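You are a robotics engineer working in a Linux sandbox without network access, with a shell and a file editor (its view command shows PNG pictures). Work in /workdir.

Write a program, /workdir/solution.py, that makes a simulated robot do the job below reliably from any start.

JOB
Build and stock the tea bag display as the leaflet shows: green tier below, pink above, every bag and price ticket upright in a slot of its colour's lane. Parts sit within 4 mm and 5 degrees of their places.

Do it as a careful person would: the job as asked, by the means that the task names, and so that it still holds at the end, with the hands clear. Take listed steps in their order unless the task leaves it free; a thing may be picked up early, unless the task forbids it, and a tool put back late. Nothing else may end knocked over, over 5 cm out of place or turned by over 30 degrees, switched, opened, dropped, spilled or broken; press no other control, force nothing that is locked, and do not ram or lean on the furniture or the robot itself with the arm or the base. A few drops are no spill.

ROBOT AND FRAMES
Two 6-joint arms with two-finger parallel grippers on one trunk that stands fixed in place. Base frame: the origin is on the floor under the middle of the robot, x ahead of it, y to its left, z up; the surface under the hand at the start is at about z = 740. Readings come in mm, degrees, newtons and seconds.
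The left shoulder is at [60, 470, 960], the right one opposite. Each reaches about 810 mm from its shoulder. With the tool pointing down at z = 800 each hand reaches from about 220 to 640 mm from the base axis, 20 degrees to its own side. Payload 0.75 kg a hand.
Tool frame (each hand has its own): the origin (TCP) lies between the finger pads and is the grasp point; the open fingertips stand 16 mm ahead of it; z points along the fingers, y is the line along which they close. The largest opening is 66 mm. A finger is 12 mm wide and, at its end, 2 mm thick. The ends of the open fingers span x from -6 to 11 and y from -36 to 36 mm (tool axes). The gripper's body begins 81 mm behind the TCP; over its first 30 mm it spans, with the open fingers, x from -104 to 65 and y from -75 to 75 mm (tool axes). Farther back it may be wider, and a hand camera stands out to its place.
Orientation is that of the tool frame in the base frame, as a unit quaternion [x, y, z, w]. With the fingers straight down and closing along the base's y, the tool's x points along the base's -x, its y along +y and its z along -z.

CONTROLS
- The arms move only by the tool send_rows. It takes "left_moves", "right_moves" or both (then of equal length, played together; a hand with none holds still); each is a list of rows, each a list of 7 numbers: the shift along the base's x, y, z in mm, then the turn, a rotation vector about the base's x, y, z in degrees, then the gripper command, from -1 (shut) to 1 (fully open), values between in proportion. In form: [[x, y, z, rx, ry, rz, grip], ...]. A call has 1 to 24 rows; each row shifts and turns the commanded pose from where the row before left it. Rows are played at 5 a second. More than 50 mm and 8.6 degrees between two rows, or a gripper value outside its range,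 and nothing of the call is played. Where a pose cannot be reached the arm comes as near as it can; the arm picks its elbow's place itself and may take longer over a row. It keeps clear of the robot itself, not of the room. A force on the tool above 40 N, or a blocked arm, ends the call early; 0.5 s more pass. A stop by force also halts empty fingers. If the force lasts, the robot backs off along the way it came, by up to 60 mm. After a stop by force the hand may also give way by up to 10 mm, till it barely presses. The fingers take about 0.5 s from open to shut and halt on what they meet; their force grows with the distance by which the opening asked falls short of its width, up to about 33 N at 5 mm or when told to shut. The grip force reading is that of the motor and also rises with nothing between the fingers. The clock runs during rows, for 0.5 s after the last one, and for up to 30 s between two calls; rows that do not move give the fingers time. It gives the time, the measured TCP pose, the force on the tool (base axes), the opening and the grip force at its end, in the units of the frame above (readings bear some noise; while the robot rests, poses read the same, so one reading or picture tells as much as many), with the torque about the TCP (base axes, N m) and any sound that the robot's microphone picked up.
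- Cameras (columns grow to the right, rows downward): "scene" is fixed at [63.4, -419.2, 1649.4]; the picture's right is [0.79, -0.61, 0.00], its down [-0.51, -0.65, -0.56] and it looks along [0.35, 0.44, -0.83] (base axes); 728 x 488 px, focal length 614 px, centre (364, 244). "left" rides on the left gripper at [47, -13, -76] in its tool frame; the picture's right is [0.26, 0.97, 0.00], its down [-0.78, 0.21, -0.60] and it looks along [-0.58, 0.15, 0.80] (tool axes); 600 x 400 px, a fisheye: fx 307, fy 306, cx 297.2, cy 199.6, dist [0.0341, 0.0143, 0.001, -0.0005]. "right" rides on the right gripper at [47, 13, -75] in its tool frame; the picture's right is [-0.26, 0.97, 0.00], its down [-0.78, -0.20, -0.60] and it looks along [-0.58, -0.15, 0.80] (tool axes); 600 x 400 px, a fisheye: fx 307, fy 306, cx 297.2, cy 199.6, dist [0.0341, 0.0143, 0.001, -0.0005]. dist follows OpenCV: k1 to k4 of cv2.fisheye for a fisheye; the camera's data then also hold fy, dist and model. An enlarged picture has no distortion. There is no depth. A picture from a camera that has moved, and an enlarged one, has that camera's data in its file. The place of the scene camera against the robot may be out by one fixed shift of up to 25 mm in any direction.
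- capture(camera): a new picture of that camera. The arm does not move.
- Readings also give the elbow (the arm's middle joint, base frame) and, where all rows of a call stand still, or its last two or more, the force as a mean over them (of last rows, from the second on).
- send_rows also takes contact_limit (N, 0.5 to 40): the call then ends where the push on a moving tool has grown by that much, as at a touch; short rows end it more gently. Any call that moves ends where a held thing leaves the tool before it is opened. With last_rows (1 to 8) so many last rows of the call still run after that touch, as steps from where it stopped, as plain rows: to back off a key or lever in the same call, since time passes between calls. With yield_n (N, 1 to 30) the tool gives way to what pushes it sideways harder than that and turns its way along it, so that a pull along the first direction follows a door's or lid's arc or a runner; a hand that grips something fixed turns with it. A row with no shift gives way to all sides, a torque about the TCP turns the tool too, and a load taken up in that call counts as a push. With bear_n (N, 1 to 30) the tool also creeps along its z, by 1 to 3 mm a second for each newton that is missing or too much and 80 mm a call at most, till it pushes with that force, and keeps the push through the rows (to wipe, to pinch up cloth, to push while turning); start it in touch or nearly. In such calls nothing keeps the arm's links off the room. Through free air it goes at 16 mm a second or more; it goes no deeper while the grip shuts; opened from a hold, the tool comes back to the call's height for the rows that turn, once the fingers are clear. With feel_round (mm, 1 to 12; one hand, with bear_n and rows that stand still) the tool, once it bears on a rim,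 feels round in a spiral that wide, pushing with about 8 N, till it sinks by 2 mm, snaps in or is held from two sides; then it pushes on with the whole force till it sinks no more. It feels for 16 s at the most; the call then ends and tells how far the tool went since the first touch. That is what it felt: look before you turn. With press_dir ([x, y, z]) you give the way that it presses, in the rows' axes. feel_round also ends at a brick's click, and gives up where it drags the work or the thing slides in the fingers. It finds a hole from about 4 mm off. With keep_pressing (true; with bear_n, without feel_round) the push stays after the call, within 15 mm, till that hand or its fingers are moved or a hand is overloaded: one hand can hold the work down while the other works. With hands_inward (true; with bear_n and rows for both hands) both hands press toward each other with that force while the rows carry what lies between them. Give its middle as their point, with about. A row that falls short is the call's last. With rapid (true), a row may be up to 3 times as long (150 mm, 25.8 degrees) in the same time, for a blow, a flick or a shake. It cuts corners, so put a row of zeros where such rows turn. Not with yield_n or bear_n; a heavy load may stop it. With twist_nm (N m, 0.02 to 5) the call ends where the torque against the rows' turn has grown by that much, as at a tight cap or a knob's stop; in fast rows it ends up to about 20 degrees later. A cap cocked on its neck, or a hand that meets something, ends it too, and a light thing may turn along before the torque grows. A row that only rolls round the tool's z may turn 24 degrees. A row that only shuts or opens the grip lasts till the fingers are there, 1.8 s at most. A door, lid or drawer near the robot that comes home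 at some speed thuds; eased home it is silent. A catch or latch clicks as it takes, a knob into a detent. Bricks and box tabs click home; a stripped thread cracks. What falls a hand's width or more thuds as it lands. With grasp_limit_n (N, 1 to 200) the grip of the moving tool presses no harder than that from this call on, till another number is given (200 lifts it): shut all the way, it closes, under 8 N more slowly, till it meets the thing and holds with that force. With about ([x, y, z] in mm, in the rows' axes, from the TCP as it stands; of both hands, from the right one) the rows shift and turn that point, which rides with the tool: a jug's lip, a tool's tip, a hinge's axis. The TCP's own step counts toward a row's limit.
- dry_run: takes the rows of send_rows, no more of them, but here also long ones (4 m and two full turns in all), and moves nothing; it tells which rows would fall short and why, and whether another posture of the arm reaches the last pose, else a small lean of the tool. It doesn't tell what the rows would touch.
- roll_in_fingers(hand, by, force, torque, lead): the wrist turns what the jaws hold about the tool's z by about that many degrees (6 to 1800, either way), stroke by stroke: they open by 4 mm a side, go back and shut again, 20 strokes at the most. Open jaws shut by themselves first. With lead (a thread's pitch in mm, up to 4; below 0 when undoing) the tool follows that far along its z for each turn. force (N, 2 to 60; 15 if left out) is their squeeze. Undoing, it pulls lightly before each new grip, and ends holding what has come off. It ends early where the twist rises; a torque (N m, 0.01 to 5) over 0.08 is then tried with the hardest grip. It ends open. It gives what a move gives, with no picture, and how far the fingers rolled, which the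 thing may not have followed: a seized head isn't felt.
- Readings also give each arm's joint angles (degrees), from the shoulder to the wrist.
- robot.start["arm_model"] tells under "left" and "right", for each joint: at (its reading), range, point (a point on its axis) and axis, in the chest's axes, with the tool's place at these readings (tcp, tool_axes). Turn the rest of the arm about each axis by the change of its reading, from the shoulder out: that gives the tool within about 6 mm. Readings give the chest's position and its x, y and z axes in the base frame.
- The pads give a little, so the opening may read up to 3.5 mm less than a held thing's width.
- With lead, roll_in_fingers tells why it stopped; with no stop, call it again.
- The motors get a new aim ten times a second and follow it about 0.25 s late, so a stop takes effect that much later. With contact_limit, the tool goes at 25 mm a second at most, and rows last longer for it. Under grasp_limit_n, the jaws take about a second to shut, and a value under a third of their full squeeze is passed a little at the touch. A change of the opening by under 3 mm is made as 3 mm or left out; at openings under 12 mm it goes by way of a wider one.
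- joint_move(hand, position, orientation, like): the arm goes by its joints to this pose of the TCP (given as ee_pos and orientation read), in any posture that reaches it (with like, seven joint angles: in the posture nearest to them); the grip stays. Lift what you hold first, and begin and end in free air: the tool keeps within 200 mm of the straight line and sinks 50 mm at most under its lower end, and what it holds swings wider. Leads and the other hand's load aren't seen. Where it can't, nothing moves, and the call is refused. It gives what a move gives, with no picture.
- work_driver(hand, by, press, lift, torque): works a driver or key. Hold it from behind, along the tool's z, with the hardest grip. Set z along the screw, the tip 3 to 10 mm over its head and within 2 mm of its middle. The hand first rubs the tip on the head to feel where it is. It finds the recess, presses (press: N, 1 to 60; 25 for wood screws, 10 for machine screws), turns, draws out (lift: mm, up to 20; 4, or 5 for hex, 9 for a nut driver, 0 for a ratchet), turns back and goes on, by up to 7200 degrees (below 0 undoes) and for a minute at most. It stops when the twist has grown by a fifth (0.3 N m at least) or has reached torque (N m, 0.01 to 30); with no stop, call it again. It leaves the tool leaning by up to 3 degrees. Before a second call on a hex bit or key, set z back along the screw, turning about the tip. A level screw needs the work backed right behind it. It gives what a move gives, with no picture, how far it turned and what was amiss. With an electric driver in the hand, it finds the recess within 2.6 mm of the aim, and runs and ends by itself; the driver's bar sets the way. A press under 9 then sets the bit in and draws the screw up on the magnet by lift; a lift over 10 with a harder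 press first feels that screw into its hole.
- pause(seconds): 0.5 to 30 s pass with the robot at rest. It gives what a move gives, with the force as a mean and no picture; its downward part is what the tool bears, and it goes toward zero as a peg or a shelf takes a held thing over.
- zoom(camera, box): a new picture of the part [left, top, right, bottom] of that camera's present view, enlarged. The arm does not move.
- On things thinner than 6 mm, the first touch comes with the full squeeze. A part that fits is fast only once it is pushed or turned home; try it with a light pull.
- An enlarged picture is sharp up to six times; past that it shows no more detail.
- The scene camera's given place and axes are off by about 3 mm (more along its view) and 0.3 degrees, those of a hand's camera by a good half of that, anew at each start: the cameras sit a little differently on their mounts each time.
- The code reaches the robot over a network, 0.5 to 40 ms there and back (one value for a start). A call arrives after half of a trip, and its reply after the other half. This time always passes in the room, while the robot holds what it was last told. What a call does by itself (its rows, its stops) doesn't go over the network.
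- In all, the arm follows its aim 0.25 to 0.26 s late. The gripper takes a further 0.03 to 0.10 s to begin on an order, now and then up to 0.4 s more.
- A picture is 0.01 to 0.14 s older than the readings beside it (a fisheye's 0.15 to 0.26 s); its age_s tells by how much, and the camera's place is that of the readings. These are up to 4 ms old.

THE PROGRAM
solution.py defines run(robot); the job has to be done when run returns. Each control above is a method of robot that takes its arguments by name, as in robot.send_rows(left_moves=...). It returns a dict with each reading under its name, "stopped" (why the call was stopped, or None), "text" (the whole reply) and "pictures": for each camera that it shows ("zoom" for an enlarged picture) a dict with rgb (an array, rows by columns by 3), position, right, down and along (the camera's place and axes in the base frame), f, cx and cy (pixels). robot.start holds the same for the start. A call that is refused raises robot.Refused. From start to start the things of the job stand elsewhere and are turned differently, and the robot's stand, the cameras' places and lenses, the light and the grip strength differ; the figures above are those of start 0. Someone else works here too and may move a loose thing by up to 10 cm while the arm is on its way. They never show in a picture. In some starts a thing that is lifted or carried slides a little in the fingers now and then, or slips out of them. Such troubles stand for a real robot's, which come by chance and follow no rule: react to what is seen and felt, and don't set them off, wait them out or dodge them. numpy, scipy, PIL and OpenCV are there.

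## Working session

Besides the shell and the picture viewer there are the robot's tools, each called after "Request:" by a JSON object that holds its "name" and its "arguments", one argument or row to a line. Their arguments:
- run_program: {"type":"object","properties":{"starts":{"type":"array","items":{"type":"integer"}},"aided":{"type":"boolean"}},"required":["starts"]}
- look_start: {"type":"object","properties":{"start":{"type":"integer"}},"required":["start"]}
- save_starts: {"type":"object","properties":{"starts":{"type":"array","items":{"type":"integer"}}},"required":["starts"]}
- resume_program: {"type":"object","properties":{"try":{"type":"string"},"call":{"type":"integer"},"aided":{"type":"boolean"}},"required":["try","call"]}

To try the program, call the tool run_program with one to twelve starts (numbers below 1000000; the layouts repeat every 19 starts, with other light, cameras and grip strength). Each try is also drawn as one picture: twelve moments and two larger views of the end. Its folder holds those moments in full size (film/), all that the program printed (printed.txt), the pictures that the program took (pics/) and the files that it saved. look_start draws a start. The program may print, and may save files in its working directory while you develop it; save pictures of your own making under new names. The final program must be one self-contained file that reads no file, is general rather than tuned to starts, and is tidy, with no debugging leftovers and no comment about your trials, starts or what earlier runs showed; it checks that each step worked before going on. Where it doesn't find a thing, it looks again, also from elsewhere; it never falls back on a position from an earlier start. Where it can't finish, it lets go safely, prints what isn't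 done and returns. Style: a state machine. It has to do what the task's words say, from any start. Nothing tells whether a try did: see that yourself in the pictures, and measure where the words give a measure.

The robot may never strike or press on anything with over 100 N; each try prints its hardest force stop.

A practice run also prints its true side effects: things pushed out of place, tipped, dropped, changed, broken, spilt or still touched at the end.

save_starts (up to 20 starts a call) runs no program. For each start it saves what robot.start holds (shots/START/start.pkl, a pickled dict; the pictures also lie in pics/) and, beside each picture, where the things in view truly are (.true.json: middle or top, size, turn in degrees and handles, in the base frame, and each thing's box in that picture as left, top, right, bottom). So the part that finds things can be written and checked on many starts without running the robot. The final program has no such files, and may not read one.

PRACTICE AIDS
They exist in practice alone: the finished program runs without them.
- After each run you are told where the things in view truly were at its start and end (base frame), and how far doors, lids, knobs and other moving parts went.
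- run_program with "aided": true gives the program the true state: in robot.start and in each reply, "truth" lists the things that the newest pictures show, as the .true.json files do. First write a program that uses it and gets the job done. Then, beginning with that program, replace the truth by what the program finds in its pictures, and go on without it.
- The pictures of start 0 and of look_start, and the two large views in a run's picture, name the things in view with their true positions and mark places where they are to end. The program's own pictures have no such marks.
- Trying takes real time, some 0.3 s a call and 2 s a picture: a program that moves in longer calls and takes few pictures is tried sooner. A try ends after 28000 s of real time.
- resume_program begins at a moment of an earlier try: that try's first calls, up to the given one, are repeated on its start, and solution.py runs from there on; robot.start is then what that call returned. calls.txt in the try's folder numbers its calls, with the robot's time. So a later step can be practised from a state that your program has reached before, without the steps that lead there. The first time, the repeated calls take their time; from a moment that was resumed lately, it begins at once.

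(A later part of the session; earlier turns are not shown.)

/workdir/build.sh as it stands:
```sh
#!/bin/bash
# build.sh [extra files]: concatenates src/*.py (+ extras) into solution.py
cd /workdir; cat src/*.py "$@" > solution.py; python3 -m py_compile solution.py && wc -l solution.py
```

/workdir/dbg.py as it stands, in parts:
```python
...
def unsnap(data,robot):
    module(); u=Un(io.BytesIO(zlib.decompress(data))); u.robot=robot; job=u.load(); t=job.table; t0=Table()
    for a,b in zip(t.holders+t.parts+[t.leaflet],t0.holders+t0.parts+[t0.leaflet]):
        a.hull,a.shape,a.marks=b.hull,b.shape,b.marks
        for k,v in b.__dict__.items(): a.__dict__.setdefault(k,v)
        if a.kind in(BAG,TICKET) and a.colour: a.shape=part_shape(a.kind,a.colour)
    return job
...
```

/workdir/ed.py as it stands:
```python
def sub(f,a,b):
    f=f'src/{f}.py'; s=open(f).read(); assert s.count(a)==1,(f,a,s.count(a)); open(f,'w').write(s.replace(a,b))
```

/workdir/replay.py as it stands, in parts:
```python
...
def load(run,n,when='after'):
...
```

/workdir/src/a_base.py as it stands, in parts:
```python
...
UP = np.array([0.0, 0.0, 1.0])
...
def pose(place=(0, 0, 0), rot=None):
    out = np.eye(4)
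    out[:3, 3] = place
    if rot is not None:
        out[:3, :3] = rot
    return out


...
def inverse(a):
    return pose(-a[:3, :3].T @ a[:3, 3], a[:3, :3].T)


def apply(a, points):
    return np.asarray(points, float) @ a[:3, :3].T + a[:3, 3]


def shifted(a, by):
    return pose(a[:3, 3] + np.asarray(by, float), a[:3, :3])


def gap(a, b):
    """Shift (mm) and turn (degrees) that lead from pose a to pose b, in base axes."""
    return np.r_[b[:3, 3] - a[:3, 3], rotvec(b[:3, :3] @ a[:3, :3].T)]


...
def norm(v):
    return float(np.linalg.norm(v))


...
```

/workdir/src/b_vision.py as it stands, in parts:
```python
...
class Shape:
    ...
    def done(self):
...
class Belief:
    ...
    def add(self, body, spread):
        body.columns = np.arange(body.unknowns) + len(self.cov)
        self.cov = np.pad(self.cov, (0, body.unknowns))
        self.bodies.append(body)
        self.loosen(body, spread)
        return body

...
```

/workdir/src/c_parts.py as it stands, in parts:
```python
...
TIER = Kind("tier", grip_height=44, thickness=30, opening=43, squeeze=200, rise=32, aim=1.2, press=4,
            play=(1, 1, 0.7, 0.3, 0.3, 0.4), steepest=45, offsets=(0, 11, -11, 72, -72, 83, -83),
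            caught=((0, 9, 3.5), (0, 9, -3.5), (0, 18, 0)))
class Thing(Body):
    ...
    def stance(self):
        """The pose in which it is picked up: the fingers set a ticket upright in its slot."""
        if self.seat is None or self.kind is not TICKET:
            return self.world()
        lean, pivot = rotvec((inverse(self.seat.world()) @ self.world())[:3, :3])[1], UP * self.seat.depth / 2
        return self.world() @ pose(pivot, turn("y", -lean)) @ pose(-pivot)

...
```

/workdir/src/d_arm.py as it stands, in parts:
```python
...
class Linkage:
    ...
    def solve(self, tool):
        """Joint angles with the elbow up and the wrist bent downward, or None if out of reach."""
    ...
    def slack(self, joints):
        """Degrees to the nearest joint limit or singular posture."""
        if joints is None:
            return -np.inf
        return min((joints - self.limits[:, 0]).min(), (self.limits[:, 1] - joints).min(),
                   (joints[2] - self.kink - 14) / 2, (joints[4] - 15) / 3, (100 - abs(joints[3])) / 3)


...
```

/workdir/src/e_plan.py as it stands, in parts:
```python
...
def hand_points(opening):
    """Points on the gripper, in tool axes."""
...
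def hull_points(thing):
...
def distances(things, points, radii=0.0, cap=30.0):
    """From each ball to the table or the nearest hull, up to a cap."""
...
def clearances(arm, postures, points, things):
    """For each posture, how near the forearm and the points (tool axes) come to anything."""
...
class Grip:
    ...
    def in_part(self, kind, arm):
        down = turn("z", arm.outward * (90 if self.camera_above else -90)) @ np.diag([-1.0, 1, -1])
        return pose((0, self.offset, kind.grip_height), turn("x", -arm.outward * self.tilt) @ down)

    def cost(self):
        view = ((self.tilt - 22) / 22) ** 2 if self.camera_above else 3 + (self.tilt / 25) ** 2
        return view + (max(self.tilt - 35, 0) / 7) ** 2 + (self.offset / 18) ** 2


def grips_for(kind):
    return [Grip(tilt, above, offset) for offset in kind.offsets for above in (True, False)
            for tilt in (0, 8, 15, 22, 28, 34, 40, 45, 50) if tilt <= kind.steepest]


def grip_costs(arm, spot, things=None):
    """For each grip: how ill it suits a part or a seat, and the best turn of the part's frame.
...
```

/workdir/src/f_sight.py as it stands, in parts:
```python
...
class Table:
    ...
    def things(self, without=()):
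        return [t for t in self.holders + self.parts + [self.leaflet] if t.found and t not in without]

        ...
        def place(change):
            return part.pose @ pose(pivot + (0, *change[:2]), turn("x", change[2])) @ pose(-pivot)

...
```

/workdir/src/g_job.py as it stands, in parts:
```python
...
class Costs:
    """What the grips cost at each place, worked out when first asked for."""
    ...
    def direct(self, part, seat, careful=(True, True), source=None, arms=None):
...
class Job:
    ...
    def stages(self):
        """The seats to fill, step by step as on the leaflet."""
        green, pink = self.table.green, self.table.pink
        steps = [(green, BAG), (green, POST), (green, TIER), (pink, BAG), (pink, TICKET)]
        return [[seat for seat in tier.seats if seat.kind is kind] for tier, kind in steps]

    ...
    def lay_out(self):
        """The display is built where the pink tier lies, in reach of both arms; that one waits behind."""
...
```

View /workdir/runs/032_start153/film.png

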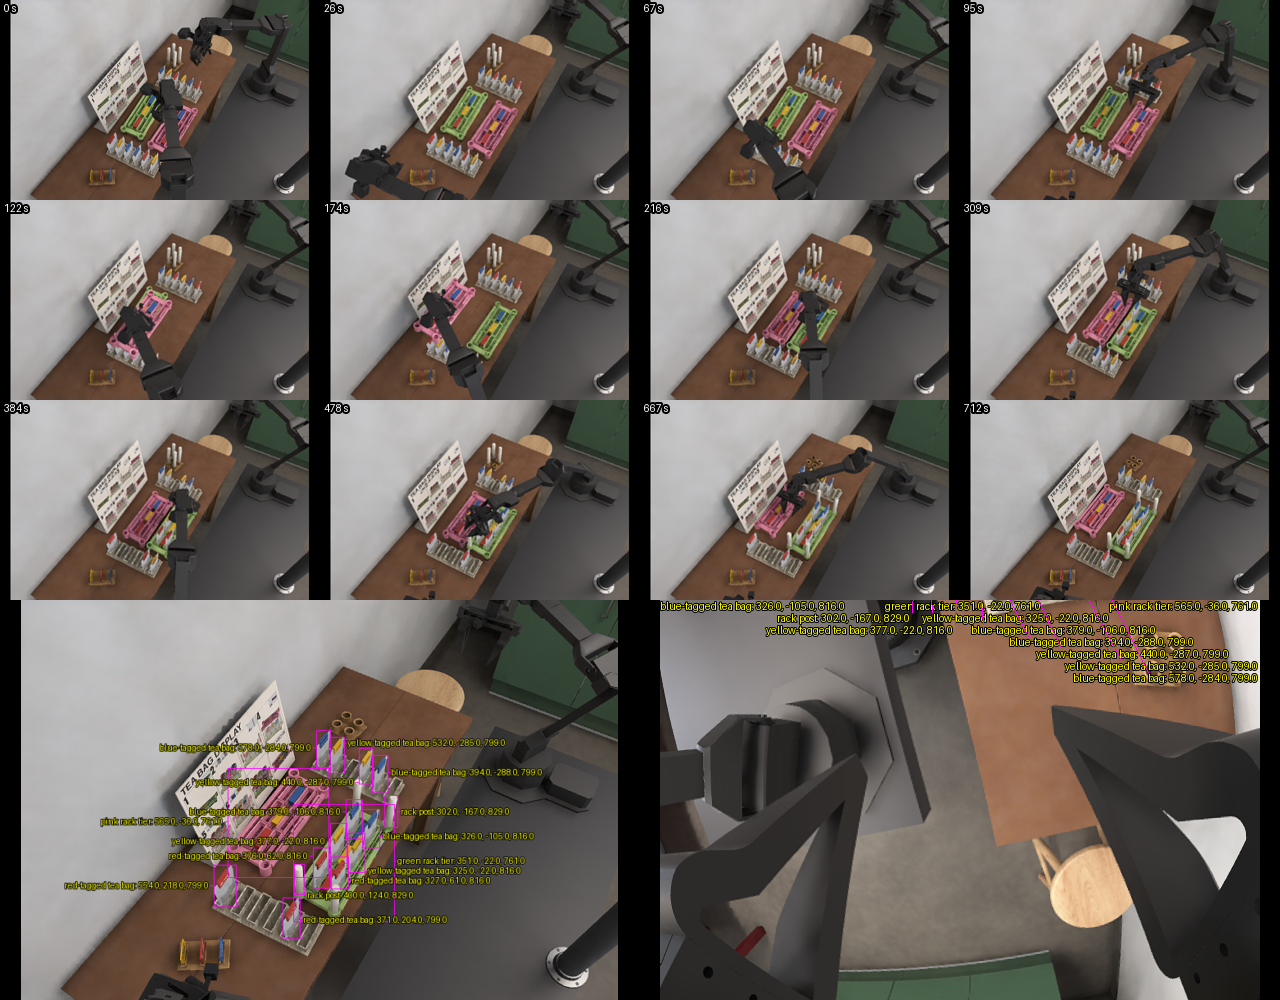

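```bash
cd /workdir; cat t_leaf.py | head -40; sed -n 331,342p runs/032_start153/log.txt | cut -c1-170; ls runs/032_start153/L*.jpg | tail -3
```

```text
from dev import *
exec(src('a','b','c'))
ims=[]
for s in (0,3,6,7,8,9,10,14,15,18):
    p=loadpic(f'shots/{s}/pics/000_scene'); T=json.load(open(f'shots/{s}/pics/000_scene.true.json'))['things']
    B=Belief(); base=B.add(Body('s',None,np.eye(4)),[15,15,15,0,0,0]); cam=B.add(Body('c',None,camera_pose(p),base),[0,0,0,.3,.3,.3]); v=View(p,white_balance(p['rgb']),cam,np.eye(4))
    ts=[B.add(Body(c,tier_shape(c),flat_pose(*t['centre'][:2],740,t['yaw']+90)),[.3,.3,0,0,0,.3]) for c,t in zip(('green','pink'),T)]
    B.fit([v],ts,(20,10,5,3)); g=T[0]['centre']
    Y,X=np.meshgrid(np.arange(400,-400,-1.),np.arange(220,-300,-1.))
    m=v.project(np.stack([X+g[0],Y+g[1],0*X+740],-1)).astype(np.float32); im=np.clip(cv2.remap(v.image,m[...,0],m[...,1],cv2.INTER_CUBIC)*220/v.light,0,255).astype(np.uint8)
    for x in range(-300,201,50):
        cv2.putText(im,str(x),(0,220-x+4),0,.4,(0,255,255))
        for y in range(-350,351,50): cv2.circle(im,(400-y,220-x),1,(0,255,255),-1)
    cv2.putText(im,f'{s}: G {g[:2]} {T[0]["yaw"]+90}',(300,500),0,.6,(255,255,0),2); ims.append(im)
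save(cv2.resize(grid(ims,3)[:1560],None,fx=.8,fy=.8,interpolation=cv2.INTER_AREA),'pics/a.png')
TASK right pink tier from [494.  -17.8 740. ] to [350.  -21.5 879. ] Grip(tilt=22, camera_above=True, offset=0) cost 3.3 t=651.4
   move c326 l by [-79.3 491.2 203.1] off [-0.7 -0.4  0.8  0.3 -0.3  0. ] f [5.6 0.8 4.7] o 65.5 
   move c329 r by [ 226.7  481.4 -308.6] off [-0.4 -0.5 -2.7 -0.3  0.3 -0.1] f [-10.1  -9.4   0.7] o 42.9 
   look 66 c330 0.6s hand [-0.3  0.1  0.3  0.2  0.1 -0. ] all [ 26 273] part [ 18 251] seat [ 0.7 -1.  -0.   0.   0.   0.4] BAD green tier[ 8 15] pink tier[ 18 251]
!Trouble('the pink tier is not where it was')
  recover c330
   move c332 r by [ 0.  0. 35.] off [-1.2 -0.5 -8.2 -0.7  0.8 -0.2] f [-1.  -0.5 -3.6] o 42.9 
  search c332
   move c334 r by [  0.8 -19.9 111. ] off [ 1.3 -0.7 -2.7 -0.3 -0.1 -0.1] f [ 6.3  6.4 -1.1] o 42.9 
   look 67 c336 0.3s hand [-0.2  0.3 -0.8  0.3 -0.   0. ] all [278 335] BAD caddy[ 9 25] post[ 3 25]
   located pink tier [563.5 -35.5  -0.2] ['pink [180 211]']
TASK left pink tier from [563.5 -35.5 740. ] to [350.1 -21.4 879. ] Grip(tilt=0, camera_above=True, offset=0) cost inf t=676.8
runs/032_start153/L065.jpg
runs/032_start153/L066.jpg
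runs/032_start153/L067.jpg
```

```bash
cd /workdir && cat src/d_arm.py
```

```text
# ---------------------------------------------------------------- the arms

class Trouble(Exception):
    """Something did not go as planned."""


class Linkage:
    """An arm's kinematics. Joints: swing, shoulder, elbow, forearm, wrist, roll.

    `errors` are those of the six joints' zeros, the shoulder's place and the three lengths.
    """

    USED = [0, 1, 3, 4, 5, 6]

    def __init__(self, start, side):
        model = start["arm_model"][side]
        points, at = np.array(model["point"])[self.USED], np.array(model["at"])[self.USED]
        self.limits = np.array(model["range"])[self.USED]
        self.sign = float(np.sign(model["axis"][0][2]))
        self.shoulder = points[1] + start["chest position"]
        upper = points[2] - points[1]
        self.lengths = np.array([norm(upper), norm(points[4] - points[2]), norm(model["tcp"] - points[4])])
        outward = upper @ turn("z", self.sign * at[0])[:, 0]
        self.kink = np.degrees(np.arctan2(outward, upper[2])) - at[1]
        self.errors = np.zeros(12)

    def chain(self, joints):
        """Shoulder, elbow, wrist and TCP; the tool's pose; the joints' axes."""
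        q, lengths = joints + self.errors[:6], self.lengths + self.errors[9:]
        base = turn("z", self.sign * q[0])
        fore = base @ turn("y", q[1] + q[2]) @ turn("z", self.sign * q[3])
        tool = fore @ turn("y", q[4]) @ turn("z", self.sign * q[5])
        links = np.array([base @ turn("y", q[1] + self.kink)[:, 2], fore[:, 2], tool[:, 2]]) * lengths[:, None]
        points = np.cumsum(np.vstack([self.shoulder + self.errors[6:9], links]), 0)
        axes = np.array([self.sign * UP, base[:, 1], base[:, 1], self.sign * fore[:, 2], fore[:, 1],
                         self.sign * tool[:, 2]])
        return points, pose(points[3], tool), axes

    def forward(self, joints):
        return self.chain(joints)[1]

    def solve(self, tool):
        """Joint angles with the elbow up and the wrist bent downward, or None if out of reach."""
        upper, fore, last = self.lengths + self.errors[9:]
        wrist = tool[:3, 3] - tool[:3, 2] * last - self.shoulder - self.errors[6:9]
        bend = (wrist @ wrist - upper ** 2 - fore ** 2) / (2 * upper * fore)
        if abs(bend) >= 1:
            return None
        bend = np.arccos(bend)
        swing = np.degrees(np.arctan2(wrist[1], wrist[0]))
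        lean = np.degrees(np.arccos(wrist[2] / norm(wrist)) - np.arctan2(fore * np.sin(bend), upper + fore * np.cos(bend)))
        rest = (turn("z", swing) @ turn("y", lean + np.degrees(bend))).T @ tool[:3, :3]
        forearm, roll = np.degrees([np.arctan2(rest[1, 2], rest[0, 2]), np.arctan2(rest[2, 1], -rest[2, 0])])
        return np.array([self.sign * swing, lean - self.kink, np.degrees(bend) + self.kink, self.sign * forearm,
                         np.degrees(np.arccos(np.clip(rest[2, 2], -1, 1))), self.sign * roll]) - self.errors[:6]

    def slack(self, joints):
        """Degrees to the nearest joint limit or singular posture."""
        if joints is None:
            return -np.inf
        return min((joints - self.limits[:, 0]).min(), (self.limits[:, 1] - joints).min(),
                   (joints[2] - self.kink - 14) / 2, (joints[4] - 15) / 3, (100 - abs(joints[3])) / 3)


class Arm(Body):
    """One arm with its hand and camera. The errors of its linkage are learnt from every picture."""

    unknowns = 12
    ERROR_SPREAD = [1.5, 0.6, 0.6, 3.5, 2.0, 3.5, 4, 2, 1.5, 2, 2, 1]
    HAND_SPREAD = np.array([0.4, 0.4, 0.5, 0.13, 0.13, 0.13])
    PLAY = np.array([0.3, 0.78, 0.5, 0.16, 0.16, 0.32])
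    LEARNING = np.array([0.6, 0.7, 0.35, 0.3, 0.2, 0.4])

    def __init__(self, robot, side, belief):
        self.robot, self.side, self.belief = robot, side, belief
        self.nominal, self.link = Linkage(robot.start, side), Linkage(robot.start, side)
        self.outward = -self.link.sign
        reading = self.reading(robot.start)
        self.joints, self.opening = self.nominal.solve(reading), robot.start[f"{side}_opening"]
        super().__init__(f"{side} arm", None, reading)
        picture = robot.start["pictures"][side]
        self.gains, self.mount = white_balance(picture["rgb"]), inverse(reading) @ camera_pose(picture)
        belief.add(self, self.ERROR_SPREAD)
        self.hand = belief.add(Body(f"{side} hand", None, np.eye(4), self), self.HAND_SPREAD)
        self.camera = belief.add(Body(f"{side} camera", None, self.mount, self.hand), [1.3] * 3 + [0.17] * 3)
        self.command, self.grip, self.stopped = reading, 1.0, None
        self.sides, self.extra_lag = np.ones(6), np.zeros((2, 6))
        self.load = None

    def state(self):
        return self.link.errors

    def set_state(self, state, step):
        self.link.errors = state + step
        self.pose = self.link.forward(self.joints)

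    def own_twists(self):
        points, _, axes = self.link.chain(self.joints)
        axes, links = np.radians(axes), np.diff(points, axis=0)
        shifts = np.vstack([np.eye(3), links / np.linalg.norm(links, axis=1)[:, None]])
        return np.block([[np.cross(points[[0, 0, 1, 2, 2, 2]], axes), axes], [shifts, np.zeros((6, 3))]]).T

    def reading(self, reply):
        return pose(reply[f"{self.side}_ee_pos"], Rotation.from_quat(reply[f"{self.side}_orientation"]).as_matrix())

    def tool(self):
        return self.hand.world()

    def joints_for(self, tool):
        return self.link.solve(tool @ inverse(self.hand.pose))

    def view(self):
        picture = self.robot.capture(camera=self.side)["pictures"][self.side]
        self._stand_at(pose(self.nominal.forward(self.joints)[:3, 3], (camera_pose(picture) @ inverse(self.mount))[:3, :3]))
        return View(picture, self.gains, self.camera, np.eye(4))

    def _stand_at(self, reading):
        before, joints = self.pose, self.nominal.solve(reading)
        self.joints = self.joints if joints is None else joints
        self.pose = self.link.forward(self.joints)
        step = gap(before, self.pose)
        keep = np.exp(-(norm(step[:3]) + 3 * norm(step[3:])) / 120)
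        self.hand.pose = pose(self.hand.pose[:3, 3] * keep, from_rotvec(rotvec(self.hand.pose[:3, :3]) * keep))
        self.belief.fade(self.hand, keep)
        self.belief.loosen(self.hand, self.HAND_SPREAD * np.sqrt(1 - keep ** 2))

    def holds(self, part):
        return 0.6 * part.kind.thickness < self.opening < part.kind.thickness + 2

    def take(self, reply):
        self._stand_at(self.reading(reply))
        self.opening, self.stopped = reply[f"{self.side}_opening"], reply["stopped"]
        if self.stopped:
            self.command = self.nominal.forward(self.joints + self._lag(self.joints, self.sides * 0))

    def _lag(self, joints, sides):
        """How far a joint's command has to lead it, against friction and weight."""
        points, tool, axes = self.nominal.chain(joints)
        levers = np.linalg.norm(points[1:3, :2] - points[0, :2], axis=1)
        hanging = axes @ np.cross(UP, tool[:3, 2])
        sag = np.array([0, levers[1] / 390, (levers[1] - levers[0]) / 480, 0.5 * hanging[3], 0.3 * hanging[4], 0])
        return self.PLAY * sides - sag + np.where(sides > 0, *self.extra_lag) * np.abs(sides)

    def _send(self, rows, **options):
        self.take(self.robot.send_rows(**{f"{self.side}_moves": [list(map(float, r)) for r in rows]}, **options))
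        if self.stopped:
            raise Trouble(f"the {self.name} was stopped: {self.stopped}")
        if self.load is not None and not self.holds(self.load):
            raise Trouble(f"the {self.load} has left the fingers")

    def jump(self, joints):
        """A move by the joints through free air."""
        self.sides = np.sign(joints - self.joints)
        self.command = self.nominal.forward(joints + self._lag(joints, self.sides))
        self.sync()

    def sync(self):
        """Rows are relative, so the robot's command drifts; this sets it outright."""
        place, rot = self.command[:3, 3], Rotation.from_matrix(self.command[:3, :3])
        like = np.insert(self.nominal.solve(self.command), 2, 0.0)
        self.take(self.robot.joint_move(hand=self.side, position=place.tolist(), orientation=rot.as_quat().tolist(),
                                        like=like.tolist()))

    def line(self, start, goal):
        """Joint angles along the straight line between two tool poses, or None if out of reach."""
        step = gap(start, goal)
        count = int(max(norm(step[:3]) / 12, norm(step[3:]) / 4)) + 2
        path = [self.joints_for(moved(start, step * t)) for t in np.linspace(0, 1, count)]
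        if min(self.link.slack(q) for q in path[1:]) < 0.6 or path[0] is None:
            return None
        return np.array(path) if np.abs(np.diff(path, axis=0)).max() < 30 else None

    def _timed(self, path, pace):
        """Joint angles for the rows of one stretch: slow at both ends, at most `pace` mm a row."""
        tools = [self.nominal.forward(q) for q in path]
        steps = np.array([gap(a, b) for a, b in zip(tools, tools[1:])])
        lengths = np.max([np.linalg.norm(steps[:, :3], axis=1), 6 * np.linalg.norm(steps[:, 3:], axis=1),
                          3 * np.abs(np.diff(path, axis=0)).max(1)], axis=0)
        along = np.r_[0, np.cumsum(lengths + 1e-9)]
        for count in itertools.count(1):
            rank = np.arange(count)
            sizes = np.minimum(np.minimum(1.5 * 2.5 ** rank, 0.25 * 2.2 ** rank[::-1]), pace)
            if sizes.sum() >= along[-1] and count > 3:
                marks = np.cumsum(sizes) / sizes.sum() * along[-1]
                return np.column_stack([np.interp(marks, along, column) for column in path.T])

    def follow(self, stretches, pace=36, free=True):
        """Moves along joint paths, leading each joint by its lag."""
        targets = np.vstack([self.joints] + [self._timed(path, pace) for path in stretches])
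        commands, held, moving = [], self.nominal.solve(self.command), np.ptp(targets, axis=0) > 0.06
        for before, target in zip(targets, targets[1:]):
            sides = np.where(moving & (target != before), np.sign(target - before), self.sides)
            if not commands and (sides != self.sides).any():
                commands.append(np.where(moving, before + self._lag(before, sides), held))
            self.sides = sides
            commands.append(np.where(moving, target + self._lag(target, sides), held))
        rows = []
        for joints in commands:
            command = self.nominal.forward(np.clip(joints, *self.link.limits.T))
            step = gap(self.command, command)
            count = int(max(norm(step[:3]) / 49, norm(step[3:]) / 8.5)) + 1
            rows += [[*step / count, self.grip]] * count
            self.command = command
        for part in np.array_split(rows, (len(rows) + 23) // 24):
            self._send(part)
        if free:
            lead = np.clip(targets[-1] - self.joints, -0.5, 0.5) * moving * self.LEARNING
            self.extra_lag[(self.sides < 0) * 1, np.arange(6)] += lead
            self.extra_lag = np.clip(self.extra_lag, -0.8, 0.8)

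    def move(self, goal, pace=12, free=True):
        """Takes the tool straight to a pose."""
        path = self.line(self.tool(), goal)
        if path is None:
            raise Trouble(f"the {self.name} cannot reach")
        self.follow([path], pace, free)

    def miss(self, goal, point):
        """How far a point (tool axes) is from where the goal pose would put it."""
        return apply(self.tool(), point) - apply(goal, point)

    def settle(self, goal, point=(0, 0, 0), within=1.0, tries=6):
        """Moves to a pose through free air and corrects until the point is in place."""
        short = np.zeros(3)
        for tried in range(tries):
            allowed = within * (1 + 0.12 * tried)
            if norm(self.miss(goal, point) * (1, 1, 0.3)) < allowed and norm(gap(self.tool(), goal)[3:]) < allowed:
                return
            self.move(goal)
            before, short = short, gap(self.tool(), goal)[:3]
            if tried > 1 and min(norm(before), norm(short)) > 6 and before @ short > 0:
                raise Trouble(f"something holds up the {self.name}")

    def set_opening(self, opening):
        grip = opening / 33 - 1
        if abs(grip - self.grip) > 0.01:
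            self.grip = grip
            self._send([[0] * 6 + [grip]])

    def shut(self, squeeze):
        self.grip = -1.0
        self._send([[0] * 6 + [-1]] * 3, grasp_limit_n=squeeze)
```

```bash
cd /workdir && cat > snapl.py <<'EOF'
"""loads a job snapshot of a run with the CURRENT sources"""
import sys,pickle,types,os,glob
import numpy as np
def module():
    code=''.join(open(f).read() for f in sorted(glob.glob('/workdir/src/*.py')))+open('/workdir/dbg.py').read()
    os.chdir('/tmp'); m=types.ModuleType('<run_path>'); sys.modules['<run_path>']=m; exec(code,m.__dict__); os.chdir('/workdir'); return m
M=module()
_D={}
def dump(run):
    if run not in _D: _D.clear(); _D[run]=pickle.load(open(f'/workdir/runs/{run}/dump.pkl','rb'))
    return _D[run]
def job_at(run,call,name=None):
    D=dump(run)
    class R: start=D['start']; Refused=Exception
    n,nm,data=[s for s in D['snaps'] if s[0]>=call and (name is None or s[1]==name)][0]
    return M.unsnap(data,R())
globals().update({k:v for k,v in M.__dict__.items() if not k.startswith('__') and k not in('run','module','dump')})
EOF
cat > t_far.py <<'EOF'
from snapl import *
job=job_at('032_start153',336,'approach'); t=job.table
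print(t.leaflet.place(),t.pink.place())
for arm in job.arms:
    g=grips_for(TIER)
    c0=grip_costs(arm,t.pink)[0]; c1=grip_costs(arm,t.pink,t.things([t.pink]))[0]; c2=grip_costs(arm,t.pink,t.things([t.pink,t.leaflet]))[0]
    seat=job.stages()[2][0]; c3=grip_costs(arm,seat,t.things([t.pink]))[0]
    print(arm.side,[np.isfinite(c).sum() for c in(c0,c1,c2,c3,c2+c3)])
    for i in np.argsort(c2+c3+[x.cost() for x in g])[:4]:
        tool=t.pink.stance()@g[i].in_part(TIER,arm); q=[arm.link.solve(x) for x in(tool,shifted(tool,UP*32))]
        print('  ',g[i],c2[i],c3[i],clearances(arm,q,hand_points(43),[t.leaflet]),[arm.link.slack(x) for x in q])
EOF
./py t_far.py
```

```text
[616.3 -36.9 740. ] [563.5 -35.5 740. ]
left [np.int64(6), np.int64(0), np.int64(3), np.int64(94), np.int64(3)]
   Grip(tilt=45, camera_above=False, offset=72) 4.647659605488096 2.455457421603509 [-6.8 -0.9] [np.float64(2.0117056303315906), np.float64(5.498827587896145)]
   Grip(tilt=40, camera_above=False, offset=83) 3.471782915864556 2.067347560235423 [-6.8  1.2] [np.float64(3.0334465975876554), np.float64(6.283306735254413)]
   Grip(tilt=45, camera_above=False, offset=83) 3.922248969497435 2.4746084347151416 [-6.8 -0.9] [np.float64(3.8649941762972446), np.float64(7.344321554854744)]Traceback (most recent call last):
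  File "/workdir/t_far.py", line 11, in <module>
    print('  ',g[i],c2[i],c3[i],clearances(arm,q,hand_points(43),[t.leaflet]),[arm.link.slack(x) for x in q])
                                ~~~~~~~~~~^^^^^^^^^^^^^^^^^^^^^^^^^^^^^^^^^^^
  File "<string>", line 1101, in clearances
  File "<string>", line 828, in chain
TypeError: unsupported operand type(s) for +: 'NoneType' and 'float'
```

```bash
cd /workdir && cat > t_mv.py <<'EOF'
import re,glob,numpy as np
for f in sorted(glob.glob('runs/0[123]*/log.txt')):
    L=open(f).read().split('\n'); last={}
    for i,l in enumerate(L):
        m=re.match(r'TASK (\w+) (\w+) tier from \[(.*?)\].*t=(\S+)',l)
        if m: last[m[2]]=(np.array(m[3].split(),float),m[4],m[1])
        m=re.match(r"!Trouble\('the (\w+) tier is not (where|in the)",l)
        if m and m[1] in last:
            for k in L[i:i+60]:
                n=re.match(r'\s+located %s tier \[(.*?)\]'%m[1],k)
                if n:
                    p=np.array(n[1].split(),float); a=last[m[1]]
                    print(f[5:-8],m[1],m[2],a[2],'t',a[1],'from',a[0][:2],'by',(p[:2]-a[0][:2]).round(),'yaw',p[2]); break
EOF
python3 t_mv.py; sed -i 's/for i in np.argsort(c2+c3+\[x.cost() for x in g\])\[:4\]:/for i in np.argsort(c2+c3+[x.cost() for x in g])[:min(3,np.isfinite(c2+c3).sum())]:/' t_far.py; ./py t_far.py | tail -4 | cut -c1-200
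```

```text
019_start30 pink where left t 672.0 from [504.5  10.3] by [28. 57.] yaw 0.1
020_start34 pink where right t 636.6 from [500.  -96.8] by [ 19. -25.] yaw 0.1
020_start47 green where left t 85.5 from [526.5  72.5] by [-50.  14.] yaw 0.2
021_start53 green where right t 91.9 from [ 521.5 -114.1] by [-58. -11.] yaw -0.9
023_start102 pink where left t 749.4 from [501.   71.1] by [71. 46.] yaw 2.2
027_start115 pink where left t 59.1 from [348.9 -31.3] by [-24.  19.] yaw -0.1
028_start127 pink where right t 82.4 from [377.2 -10.3] by [-21.  21.] yaw -0.9
028_start131 green where left t 86.7 from [539.3  98.9] by [-74.  31.] yaw -0.2
028_start135 green where left t 116.0 from [540.9  -7.2] by [-78.   6.] yaw 0.1
032_start149 green where left t 117.3 from [525.5   8.9] by [-82.  13.] yaw -0.3
032_start153 pink where right t 651.4 from [494.  -17.8] by [ 70. -18.] yaw -0.2
032_start154 green where left t 115.2 from [541.3  -6.4] by [-54.  20.] yaw 1.2
032_start158 pink where right t 613.9 from [509.4 -22.6] by [ 60. -50.] yaw -0.9
right [np.int64(38), np.int64(0), np.int64(29), np.int64(104), np.int64(29)]
   Grip(tilt=34, camera_above=True, offset=-11) 3.186857425794278 1.9408301675958264 [-6.1  1.9] [np.float64(3.498393353387641), np.float64(6.124995379050935)]
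   Grip(tilt=40, camera_above=True, offset=0) 3.2312218429093145 2.2443416054037924 [-6.1  1.9] [np.float64(3.315691376697373), np.float64(6.540691492590078)]
   Grip(tilt=40, camera_above=True, offset=-11) 3.036814150934254 2.258975365669814 [-6.1  1.9] [np.float64(5.299840161351327), np.float64(8.542651080778846)]
```

```bash
cd /workdir && cat > t_mc.py <<'EOF'
from snapl import *
import re
rng=np.random.default_rng(0)
seen=set(); tot=collections.Counter()
for run in sorted(glob.glob('runs/03[12]*')):
    run=run[5:]; lay=int(run.split('start')[1])%19
    if lay in seen: continue
    seen.add(lay); D=dump(run); done=set(); line=f'{run} '
    class R: start=D['start']; Refused=Exception
    for n,name,data in D['snaps']:
        if name!='approach': continue
        job=M.unsnap(data,R()); t=job.table; k=job.task
        if k.part.kind is not TIER: continue
        key=(k.part.colour,k.seat.holder is not None)
        if key in done: continue
        done.add(key); part=k.part; p0=part.pose.copy(); l0=t.leaflet.pose.copy(); res=[]
        free=[a for a in job.arms if a.load is None]
        for _ in range(400):
            if len(res)>=10: break
            a=rng.uniform(0,2*np.pi); d=rng.uniform(30,90)*np.array([np.cos(a),np.sin(a),0]); part.pose=shifted(p0,d)
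            pts=apply(part.pose,hull_points(part)); pts=pts[pts[:,2]>750]+UP*10
            if distances(t.things([part,t.leaflet]),pts).min()<4 or pts[:,0].max()>l0[0,3]+rng.uniform(0,37) or pts[:,0].min()<l0[0,3]-88-265: continue
            t.leaflet.pose=l0.copy(); t.leaflet.pose[0,3]=max(l0[0,3],pts[:,0].max())
            c=Costs(t,job.arms,[]).direct(part,k.seat,(True,key!=('pink',False)),arms=free).cost
            res.append((c,part.place()[:2].round()))
        bad=[r[1] for r in res if not np.isfinite(r[0])]; tot[key,'n']+=len(res); tot[key,'bad']+=len(bad)
        line+=f' | {key[0]}{int(key[1])} {p0[:2,3].round()} {len(bad)}/{len(res)} {[tuple(map(int,b)) for b in bad[:2]] or ""}'
    print(line,flush=True)
print(tot)
EOF
time ./py t_mc.py
```

```text
031_start136  | pink0 [407. -45.] 0/10  | green0 [568. -72.] 1/10 [(615, -16)] | pink1 [551. -26.] 1/10 [(616, -54)]
031_start137  | pink0 [380. -52.] 0/10  | green0 [531. -50.] 0/10  | pink1 [525. -27.] 0/10 
031_start138  | pink0 [379.  47.] 0/10  | green0 [534.  48.] 0/10  | pink1 [523.  40.] 0/10 
031_start139  | pink0 [363. -33.] 0/10  | green0 [534. -43.] 0/10  | pink1 [508. -27.] 0/10 
031_start140  | pink0 [354.  81.] 0/10  | green0 [542.  95.] 0/10  | pink1 [499.  73.] 0/10 
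031_start141  | pink0 [359.   0.] 0/0  | green0 [533.   4.] 0/10  | pink1 [505.   1.] 0/10 
031_start142  | pink0 [365.  70.] 0/10  | green0 [528.  72.] 0/10  | pink1 [509.  41.] 0/10 
031_start143  | pink0 [417. -43.] 0/10  | green0 [581. -40.] 3/10 [(608, -12), (610, -69)] | pink1 [563. -25.] 0/10 
031_start144  | pink0 [356.  28.] 0/10  | green0 [532.  41.] 0/10  | pink1 [501.  10.] 0/10 
031_start145  | pink0 [365. -54.] 0/7  | green0 [531. -56.] 0/10  | pink1 [510. -30.] 0/10 
031_start146  | pink0 [379. -10.] 0/10  | green0 [553.  -0.] 0/10  | pink1 [525.   2.] 0/10 
031_start147  | pink0 [410.  53.] 0/6  | green0 [572.  65.] 0/10  | pink1 [554.  26.] 1/10 [(609, 15)]
032_start148  | pink0 [ 361. -105.] 0/5  | green0 [ 523. -113.] 0/10  | pink1 [503. -95.] 0/10 
032_start149  | pink0 [361.   3.] 0/10  | green0 [526.   9.] 0/10  | pink1 [506.   2.] 0/10 
032_start150  | pink0 [350. 101.] 0/10  | green0 [537.  98.] 0/10  | pink1 [496.  96.] 0/10 
032_start151  | pink0 [356. -82.] 0/10  | green0 [533. -72.] 0/10  | pink1 [502.  -4.] 0/10 
032_start152  | pink0 [371.  36.] 0/10  | green0 [545.  51.] 0/10  | pink1 [516.  26.] 0/10 
032_start153  | pink0 [349. -32.] 0/10  | green0 [528. -37.] 0/10  | pink1 [494. -18.] 0/10 
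032_start154  | pink0 [363.   0.] 0/10  | green0 [541.  -6.] 0/10  | pink1 [508.   1.] 0/10 
Counter({(('green', False), 'n'): 190, (('pink', True), 'n'): 190, (('pink', False), 'n'): 168, (('green', False), 'bad'): 4, (('pink', True), 'bad'): 2, (('pink', False), 'bad'): 0})
real	2m55.024s
user	2m53.524s
sys	0m0.450s
```

```bash
cd /workdir && python3 - <<'EOF'
from ed import sub
sub('g_job','''            self.lay_out()
        built =''','''            self.lay_out()
        self.table.keep_leaflet_behind()
        built =''')
sub('f_sight','''    def assume_seated(self, part, seat):''','''    def keep_leaflet_behind(self):
        """A tier that stands farther back than before shows that the leaflet does, too."""
        for tier in (self.green, self.pink):
            self.leaflet.pose[0, 3] = max(self.leaflet.pose[0, 3], tier.place()[0] + tier.hull.high[0])

    def assume_seated(self, part, seat):''')
EOF
n=$(grep -n 'TASK.*yellow price' runs/032_start148/log.txt | head -1 | cut -d: -f1); sed -n "$n,\$p" runs/032_start148/log.txt | grep -v "^   move.*by \[ *-\?[0-9]\{2,3\}\." | cut -c1-165 | head -120
```

```text
TASK left yellow price ticket from [618.1 263.7 745.9] to [ 302.7 -100.1  907.6] Grip(tilt=28, camera_above=True, offset=0) cost 6.5 t=1072.8
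   look 110 c542 0.0s hand [-0.3 -0.2 -0.1  0.3 -0.2  0.1] all [106 123] part [30 32] seat [-0.4  0.  -0.1  0.  -0.2 -0. ] BAD red price ticket[ 4 18]
  grasp c542
   move c543 l by [ -0.4   1.8 -30.8] off [-0.2  1.6 -1.9  0.1  0.1 -0.1] f [-1.1 -0.3  2.1] o 34.0 
   move c544 l by [ 0.2 -1.6  1.9] off [-2.4 -0.3 -2.1  0.1  0.6 -0.1] f [-0.5  0.6 -2. ] o 34.0 
   move c545 l by [2.4 0.3 2.1] off [ 3.4 -0.7  2.1 -0.1 -0.7  0.1] f [11.2 -1.2 -2.8] o 34.0 
   move c546 l by [-3.4  0.7 -2.1] off [-1.1 -0.9 -1.9 -0.1  0.1 -0.2] f [13.2 -2.2 -3.5] o 34.0 
   opening 2.1 21.3
  lift c547
   move c548 l by [ 0.  0. 28.] off [-1.1  0.2 -3.8  0.2  0.7  0.2] f [-0.2 -0.2 -5.1] o 2.1 
   look 111 c549 0.1s hand [ 0.1  0.1 -0.1  0.3 -0.2  0.1] all [ 95 117] part [19 25] inhand [ 0.1  0.4  0.6  0.1 -0.  -0. ] sd [0.3 0.6 0.5] BAD red price ticket[ 3
  carry c549
  align c552
   look 112 c553 0.2s hand [-0.  -0.2 -0.3  0.2 -0.1  0.1] all [190 225] part [18 31] inhand [ 0.1  0.4  0.6  0.1 -0.  -0.1] sd [0.3 0.5 0.5] BAD yellow price ticket
   move c554 l by [  1.8   1.2 -13.1] off [ 1.5  0.4 -1.1  0.2  0.  -0.1] f [ 0.6 -2.8  2.7] o 2.1 
   move c555 l by [-1.5 -0.4  1. ] off [ 0.8  1.4 -2.2  0.3  0.2 -0.1] f [ 3.8 -6.8 -1.2] o 2.1 
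   move c556 l by [-0.8 -1.4  2.2] off [ 1.5  0.5  3.2 -0.2 -0.1  0. ] f [ 0.8  0.9 -4.4] o 2.1 
   move c557 l by [-1.5 -0.5 -3.2] off [-0.  -0.2 -1.1 -0.2 -0.  -0. ] f [ 2.8 -2.6  3.6] o 2.1 
  insert c557
   move c558 l by [ -0.    0.2 -12. ] off [ 0.3 -4.   7.8 -1.5 -0.3  0. ] f [ 5.5 -8.5  9.7] o 2.1 
   move c559 l by [ -0.3   4.  -11.7] off [ 0.3 -5.8 12.1 -1.8 -0.5  0. ] f [ 4.9 -6.3 12.1] o 2.1 
  unjam c559
   move c560 l by [-0.3  5.8 14.9] off [-0.1  1.3 -1.8  0.3  0.2  0.2] f [-8.4 12.2 -2.7] o 2.1 
  examine c560
   measure yellow price ticket foot change [-0.6  3.  -1. ] kept 1.4s
  carry c564
  align c567
   look 114 c568 0.2s hand [-0.  -0.1 -0.3  0.1 -0.1  0.2] all [187 215] part [13 31] inhand [ 0.1  0.  -0.1  0.   0.  -0.1] sd [0.3 1.2 1. ] BAD yellow price ticket
   move c569 l by [-0.3 -0.1 -8.4] off [ 0.3 -0.6  1.6 -0.1 -0.2 -0.1] f [ 4.8 -7.2  0.9] o 2.1 
   move c570 l by [-0.3  0.6 -1.6] off [-0.5 -0.8  1.5 -0.1 -0.2 -0.1] f [  7.1 -10.9   2.7] o 2.1 
   move c571 l by [ 0.5  0.8 -1.5] off [ 0.2 -0.6  0.5 -0.1 -0.2 -0.3] f [  5.7 -10.5   2.1] o 2.1 
  insert c571
   move c572 l by [ -0.3   0.6 -12. ] off [ 2.6 -3.3  6.5 -1.4 -0.2  0. ] f [ 5.1 -7.3  8.5] o 2.1 
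   move c573 l by [ -2.6   3.3 -12. ] off [ 1.7 -4.8 11.8 -2.1 -0.4  0.4] f [ 4.5 -7.1 11. ] o 2.1 
  unjam c573
   move c574 l by [-1.6  4.8 15.1] off [-0.4  0.3 -0.9 -0.   0.1  0.1] f [-5.5 10.8 -2.6] o 2.1 
  examine c574
   measure yellow price ticket foot change [-3.8  0.2 -6. ] kept 1.4s
  carry c578
  align c581
   look 116 c582 0.2s hand [-0.  -0.1 -0.2  0.2  0.   0.1] all [190 217] part [14 31] inhand [ 0.1 -0.2 -0.7 -0.3  0.  -0.1] sd [0.2 1.4 1.1] BAD yellow price ticket
   move c583 l by [-0.7 -0.9 -8.8] off [-1.5  0.7 -4.2  0.5  0.1 -0.3] f [-4.8 11.4 -2.3] o 2.1 
   move c584 l by [ 1.5 -0.7  4.2] off [ 1.2 -0.7 -1.5 -0.3  0.3  0.2] f [ 1.7 -3.6 -2.2] o 2.1 
   move c585 l by [-1.2  0.7  1.5] off [-0.4 -1.  -0.3 -0.   0.2  0.4] f [ 3.2 -5.2 -1. ] o 2.1 
   move c586 l by [0.4 1.  0.3] off [ 0.5  0.8 -2.7 -0.  -0.   0.1] f [  7.3 -13.8   0.8] o 2.1 
   move c587 l by [-0.5 -0.8  2.7] off [ 0.3  0.5 -0.4  0.2  0.1  0.2] f [-4.6  9.2 -2.4] o 2.1 
  insert c587
   move c588 l by [ -0.4  -0.5 -12. ] off [ 0.7 -2.9  7.1 -1.  -0.2  0.1] f [ 3.2 -5.9  7.1] o 2.1 
   move c589 l by [ -0.7   2.9 -11.8] off [-0.1 -2.8 11.5 -1.4 -0.4  0.1] f [ 3.2 -3.4  1.6] o 2.1 
  unjam c589
   move c590 l by [ 0.2  2.8 15.5] off [-0.6  0.6  0.1 -0.3  0.  -0. ] f [-7.3 11.9 -3.2] o 2.1 
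  examine c590
   measure yellow price ticket foot change [-2.6  1.1 -5. ] kept 1.5s
  carry c594
  align c597
   look 118 c598 0.2s hand [-0.1 -0.1 -0.2  0.2 -0.   0.1] all [189 212] part [21 28] inhand [ 0.1 -0.2 -5.7 -1.4  0.1 -0.3] sd [0.4 1.6 2. ] BAD caddy[11 19]
   move c599 l by [-0.8  1.2 -4.6] off [-0.8 -0.5  1.  -0.  -0.   0. ] f [-5.8 13.7 -2.7] o 2.1 
   move c600 l by [ 0.8  0.5 -1. ] off [ 0.7 -1.5  0.2 -0.4 -0.1  0.3] f [ 1.4 -4.1  3.2] o 2.1 
   move c601 l by [-0.7  1.5 -0.2] off [ 1.6  0.5 -3.3  0.1  0.2  0.2] f [  7.6 -14.8   2.9] o 2.1 
   move c602 l by [-1.6 -0.5  3.3] off [-0.7  0.4 -0.9  0.2  0.4  0.2] f [-1.1 -0.5 -3.2] o 2.1 
   move c603 l by [ 0.7 -0.4  0.9] off [-0.2 -0.8 -0.5 -0.1  0.1  0.2] f [ 1.4 -2.7 -1.4] o 2.1 
  insert c603
   move c604 l by [  0.1   0.8 -12. ] off [ 0.4 -2.1  4.7 -0.7 -0.2 -0.1] f [  6.8 -12.2   2.8] o 2.1 
   move c605 l by [-0.4  2.1 -9.2] off [ 0.2 -3.2  9.2 -1.1 -0.7 -0.1] f [  7.4 -11.8   4.6] o 2.1 
  unjam c605
   move c606 l by [-0.1  3.3 17.8] off [ 1.   1.1 -0.4 -0.  -0.   0.1] f [-7.  11.4 -3.3] o 2.1 
  examine c606
   measure yellow price ticket foot change [-2.6  2.1 -5. ] kept 1.6s
  carry c610
  align c613
   look 120 c614 0.3s hand [-0.  -0.1 -0.2  0.2 -0.1  0.2] all [206 228] part [21 30] inhand [ 0.1 -0.3 -6.1 -2.5  0.1 -0.4] sd [0.4 1.6 1.8] BAD caddy[11 19]
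   move c615 l by [-0.8 -0.4 -9.2] off [ 0.5 -0.6 -1.3  0.2  0.   0. ] f [-3.6  7.6 -1.7] o 2.1 
   move c616 l by [-0.5  0.6  1.3] off [-0.9 -1.6 -1.7  0.2 -0.  -0.1] f [ 5.  -8.9  1.3] o 2.1 
   move c617 l by [0.9 1.6 1.7] off [ 3.   0.3 -0.3 -0.2 -0.1  0. ] f [  7.  -15.3   1.2] o 2.1 
   move c618 l by [-3.  -0.3  0.3] off [ 0.2  0.3  0.3 -0.1 -0.2 -0. ] f [ 5.9 -9.6  0.4] o 2.1 
  insert c618
   move c619 l by [ -0.3  -0.4 -12. ] off [-1.2 -2.5  4.  -0.8 -0.2 -0.3] f [ 1.1 -3.7  4.6] o 2.1 
   move c620 l by [ 1.1  2.5 -9.3] off [-0.9 -2.8  9.1 -1.1 -0.7 -0.3] f [  7.  -12.6   5.2] o 2.1 
  unjam c620
   move c621 l by [ 1.   2.8 17.8] off [ 0.9  0.1  0.8 -0.2 -0.   0.2] f [-6.9 13.7 -3.7] o 2.1 
  examine c621
   measure yellow price ticket foot change [-2.   1.1 -4. ] kept 1.6s
  carry c625
  align c628
   look 122 c629 0.2s hand [-0.1 -0.1  0.1  0.1  0.   0.1] all [201 231] part [22 30] inhand [ 0.1 -0.4 -6.2 -3.2  0.1 -0.5] sd [0.4 1.8 1.7] 
   move c630 l by [  0.1   0.8 -10.3] off [-0.9 -0.6  2.2 -0.3  0.1 -0.5] f [ 1.2 -2.3  3.4] o 2.1 
   move c631 l by [ 0.9  0.6 -2.2] off [ 0.5 -0.4 -2.1  0.  -0.1  0.1] f [ 1.9 -3.8  3.4] o 2.1 
   move c632 l by [-0.5  0.4  2.1] off [-0.3 -0.  -1.4  0.1  0.2  0. ] f [-0.7  4.  -4.5] o 2.1 
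  insert c632
   move c633 l by [  0.2   0.  -12. ] off [ 0.3 -2.1 10.4 -1.1 -0.6 -0.1] f [  6.1 -11.5   6.9] o 2.1 
  unjam c633
   move c634 l by [-0.2  2.1 13.1] off [ 4.1  2.2  0.9 -0.1 -0.1  0.4] f [-7.2 12.6 -2.9] o 2.1 
!Trouble('the yellow price ticket does not go in')
  recover c634
   move c636 l by [-0.  0. 35.] off [ 0.9  0.7 -1.2  0.2  0.   0.1] f [-7.1 13.4 -5.3] o 2.1 
  turn_back c636
  carry c636
   move c638 l by [ -4.6  80.3 -34.9] off [ 1.3 -0.8 -1.8 -0.1  0.2 -0. ] f [ 5.5 -9.6  0.8] o 2.1 
  align c638
   look 123 c639 0.2s hand [-0.3 -0.1  0.   0.1 -0.1  0. ] all [168 205] part [20 30] inhand [ 0.1 -0.3 -6.3 -3.7  0.1 -0.5] sd [0.4 1.7 1.5] BAD red price ticket[ 2
   move c640 l by [-0.7  0.6 -8.1] off [-0.  -0.6 -0.4 -0.1  0.3 -0.2] f [-0.6  1.   1.3] o 2.1 
  insert c640
   move c641 l by [ -0.    0.6 -12. ] off [ 0.1 -0.6  0.  -0.2 -0.1 -0.4] f [ 1.1 -0.5  2.8] o 2.1 
   move c642 l by [-0.2  0.6 -4.6] off [ 0.1 -0.9  1.7 -0.2  0.  -0.3] f [ 6.3 -8.7  0. ] o 2.1 
  release c642
   move c644 l by [ 0.  0. 28.] off [-0.1 -0.4 -0.4  0.1 -0.1  0.2] f [ 0.2 -0.3 -4.8] o 10.1 
  verify c644
   look 124 c645 0.2s hand [ 0.   0.  -0.3  0.2 -0.   0. ] all [168 194] part [29 32] seat [-0.7 -0.  -0.   0.  -0.9  0.2] BAD red price ticket[ 1 13]
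   judge yellow price ticket [-0.  -0.   0.   0.  -0.9  0.4] [28 32] err 0.3 1.0 
  inspect c645
TASK right yellow price ticket from [301.6 -18.3 907.6] to [ 302.2 -101.3  907.6] Grip(tilt=15, camera_above=True, offset=0) cost 8.1 t=1320.9
   look 125 c652 0.5s hand [-0.1  0.5 -0.6 -0.   0.   0. ] all [159 189] part [29 32] seat [-0.5 -0.   0.  -0.  -0.7  0.4] BAD blue price ticket[ 3 17]
  grasp c652
   move c653 r by [ -1.3  -0.1 -11.9] off [-0.4  0.  -1.7 -0.2 -0.3  0.7] f [0.2 2.4 3.5] o 10.1 
   move c654 r by [ 0.3  0.  -8.3] off [ 1.3 -1.1  0.1 -0.3  0.   0.1] f [0.3 0.9 4.1] o 10.1 
   move c655 r by [-1.3  1.1 -0.2] off [ 0.1 -0.8 -1.5 -0.2  0.3  0. ] f [ 2.4  2.4 -0.3] o 10.1 
   move c656 r by [ 0.2  0.8 -1.5] off [ 0.5  0.2 -0.   0.  -0.3 -0.1] f [4.6 6.2 1.2] o 10.1 
   opening 2.1 21.1
  lift c657
   move c658 r by [ 0.  0. 28.] off [-0.5  0.4 -3.8 -0.5  0.5  0. ] f [ 1.4  0.5 -4.5] o 2.1 
```

```bash
cd /workdir && grep -n "measure\|  unjam" runs/031_*/log.txt | grep -A1 unjam | grep measure | cut -c1-120; echo; grep -c "  unjam" runs/032_*/log.txt | tr '\n' ' '; echo; grep -h measure runs/032_*/log.txt | cut -c1-100; cat t_jam.py | head -30
```

```text
runs/031_start136/log.txt:570:   measure red price ticket foot change [1.3 3.  2. ] kept 1.5s
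runs/031_start140/log.txt:585:   measure red price ticket foot change [0.6 0.  1. ] kept 1.5s
runs/031_start140/log.txt:601:   measure red price ticket foot change [-4.3 -4.8 -6. ] ADOPTED 1.5s
runs/031_start143/log.txt:562:   measure blue price ticket foot change [-1.3  2.  -2. ] kept 1.4s
runs/031_start145/log.txt:533:   measure blue price ticket foot change [-2.5  0.1 -4. ] kept 1.4s
runs/031_start146/log.txt:585:   measure yellow price ticket foot change [-0.4  3.   1. ] kept 1.4s

runs/032_start148/log.txt:7 runs/032_start149/log.txt:0 runs/032_start150/log.txt:0 runs/032_start151/log.txt:0 runs/032_start152/log.txt:0 runs/032_start153/log.txt:0 runs/032_start154/log.txt:0 runs/032_start155/log.txt:0 runs/032_start156/log.txt:0 runs/032_start157/log.txt:0 runs/032_start158/log.txt:0 runs/032_start159/log.txt:0 
   measure yellow price ticket foot change [-0.6  3.  -1. ] kept 1.4s
   measure yellow price ticket foot change [-3.8  0.2 -6. ] kept 1.4s
   measure yellow price ticket foot change [-2.6  1.1 -5. ] kept 1.5s
   measure yellow price ticket foot change [-2.6  2.1 -5. ] kept 1.6s
   measure yellow price ticket foot change [-2.   1.1 -4. ] kept 1.6s
   REPLY send_rows ['stopped in row 10 (right hand): the held thing left the tool; the commanded pos
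!Trouble('the right arm was stopped: stopped in row 10 (right hand): the held thing left the tool; t
   REPLY send_rows ['stopped in row 9 (left hand): the held thing left the tool; the commanded pose 
!Trouble('the left arm was stopped: stopped in row 9 (left hand): the held thing left the tool; the 
import re,glob,collections
C=collections.Counter(); out=[]
for f in sorted(glob.glob('runs/01[89]_*/log.txt')+glob.glob('runs/02*/log.txt')):
    for blk in open(f).read().split('TASK ')[1:]:
        h=blk.split('\n')[0]; kind='ticket' if 'ticket' in h else 'bag' if 'bag' in h else 'post' if 'post' in h else 'tier'
        if '  insert' not in blk: continue
        n=blk.count('  unjam'); C[kind,min(n,6)]+=1
        if n and kind=='ticket': out.append(f"{f.split('/')[1]} {h.split()[0][0]} {h.split()[1]} t{re.search(r'tilt=(\d+)',h)[1]} x{n}")
print(sorted(C.items())); print('; '.join(out))
```

```bash
cd /workdir && python3 - <<'EOF'
from ed import sub
sub('f_sight','''        if norm(gap(part.pose, place(best))[:3]) > 4:
''','''        if norm((inverse(part.pose) @ place(best))[1:3, 3] / (2.2, 4.5)) > 1:
''')
EOF
cat resume.py; grep -n "^  recover\|^TASK right pink tier" runs/032_start153/log.txt; python3 resume.py 032_start153 330
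```

```text
"""resume.py RUN CALL [state] [EXTRA]: builds a dev solution that starts from the snapshot at/after that call"""
import sys,pickle,base64,os
D=pickle.load(open(f'runs/{sys.argv[1]}/dump.pkl','rb')); c=int(sys.argv[2])
n,name,data=next(s for s in D['snaps'] if s[0]>=c)
st={k:v for k,v in D['start'].items() if k!='truth'}; st['pictures']={h:dict(st['pictures'][h],rgb=st['pictures'][h]['rgb'][::8,::8].copy()) for h in('left','right')}
name=sys.argv[3] if len(sys.argv)>3 else name
open('/tmp/res.py','w').write(f"\nRESUME={base64.b64encode(pickle.dumps((n,name,data,st))).decode()!r}\nEXTRA={sys.argv[4] if len(sys.argv)>4 else '{}'}\n")
os.system('./build.sh dbg.py /tmp/res.py '+os.environ.get('MORE','')); print('call',n,name)
41:  recover c45
331:TASK right pink tier from [494.  -17.8 740. ] to [350.  -21.5 879. ] Grip(tilt=22, camera_above=True, offset=0) cost 3.3 t=651.4
336:  recover c330
344:  recover c336
348:  recover c339
352:  recover c341
356:  recover c343
359:  recover c344
362:  recover c345
365:  recover c346
368:  recover c347
371:  recover c348
374:  recover c349
2119 solution.py
call 330 recover
```

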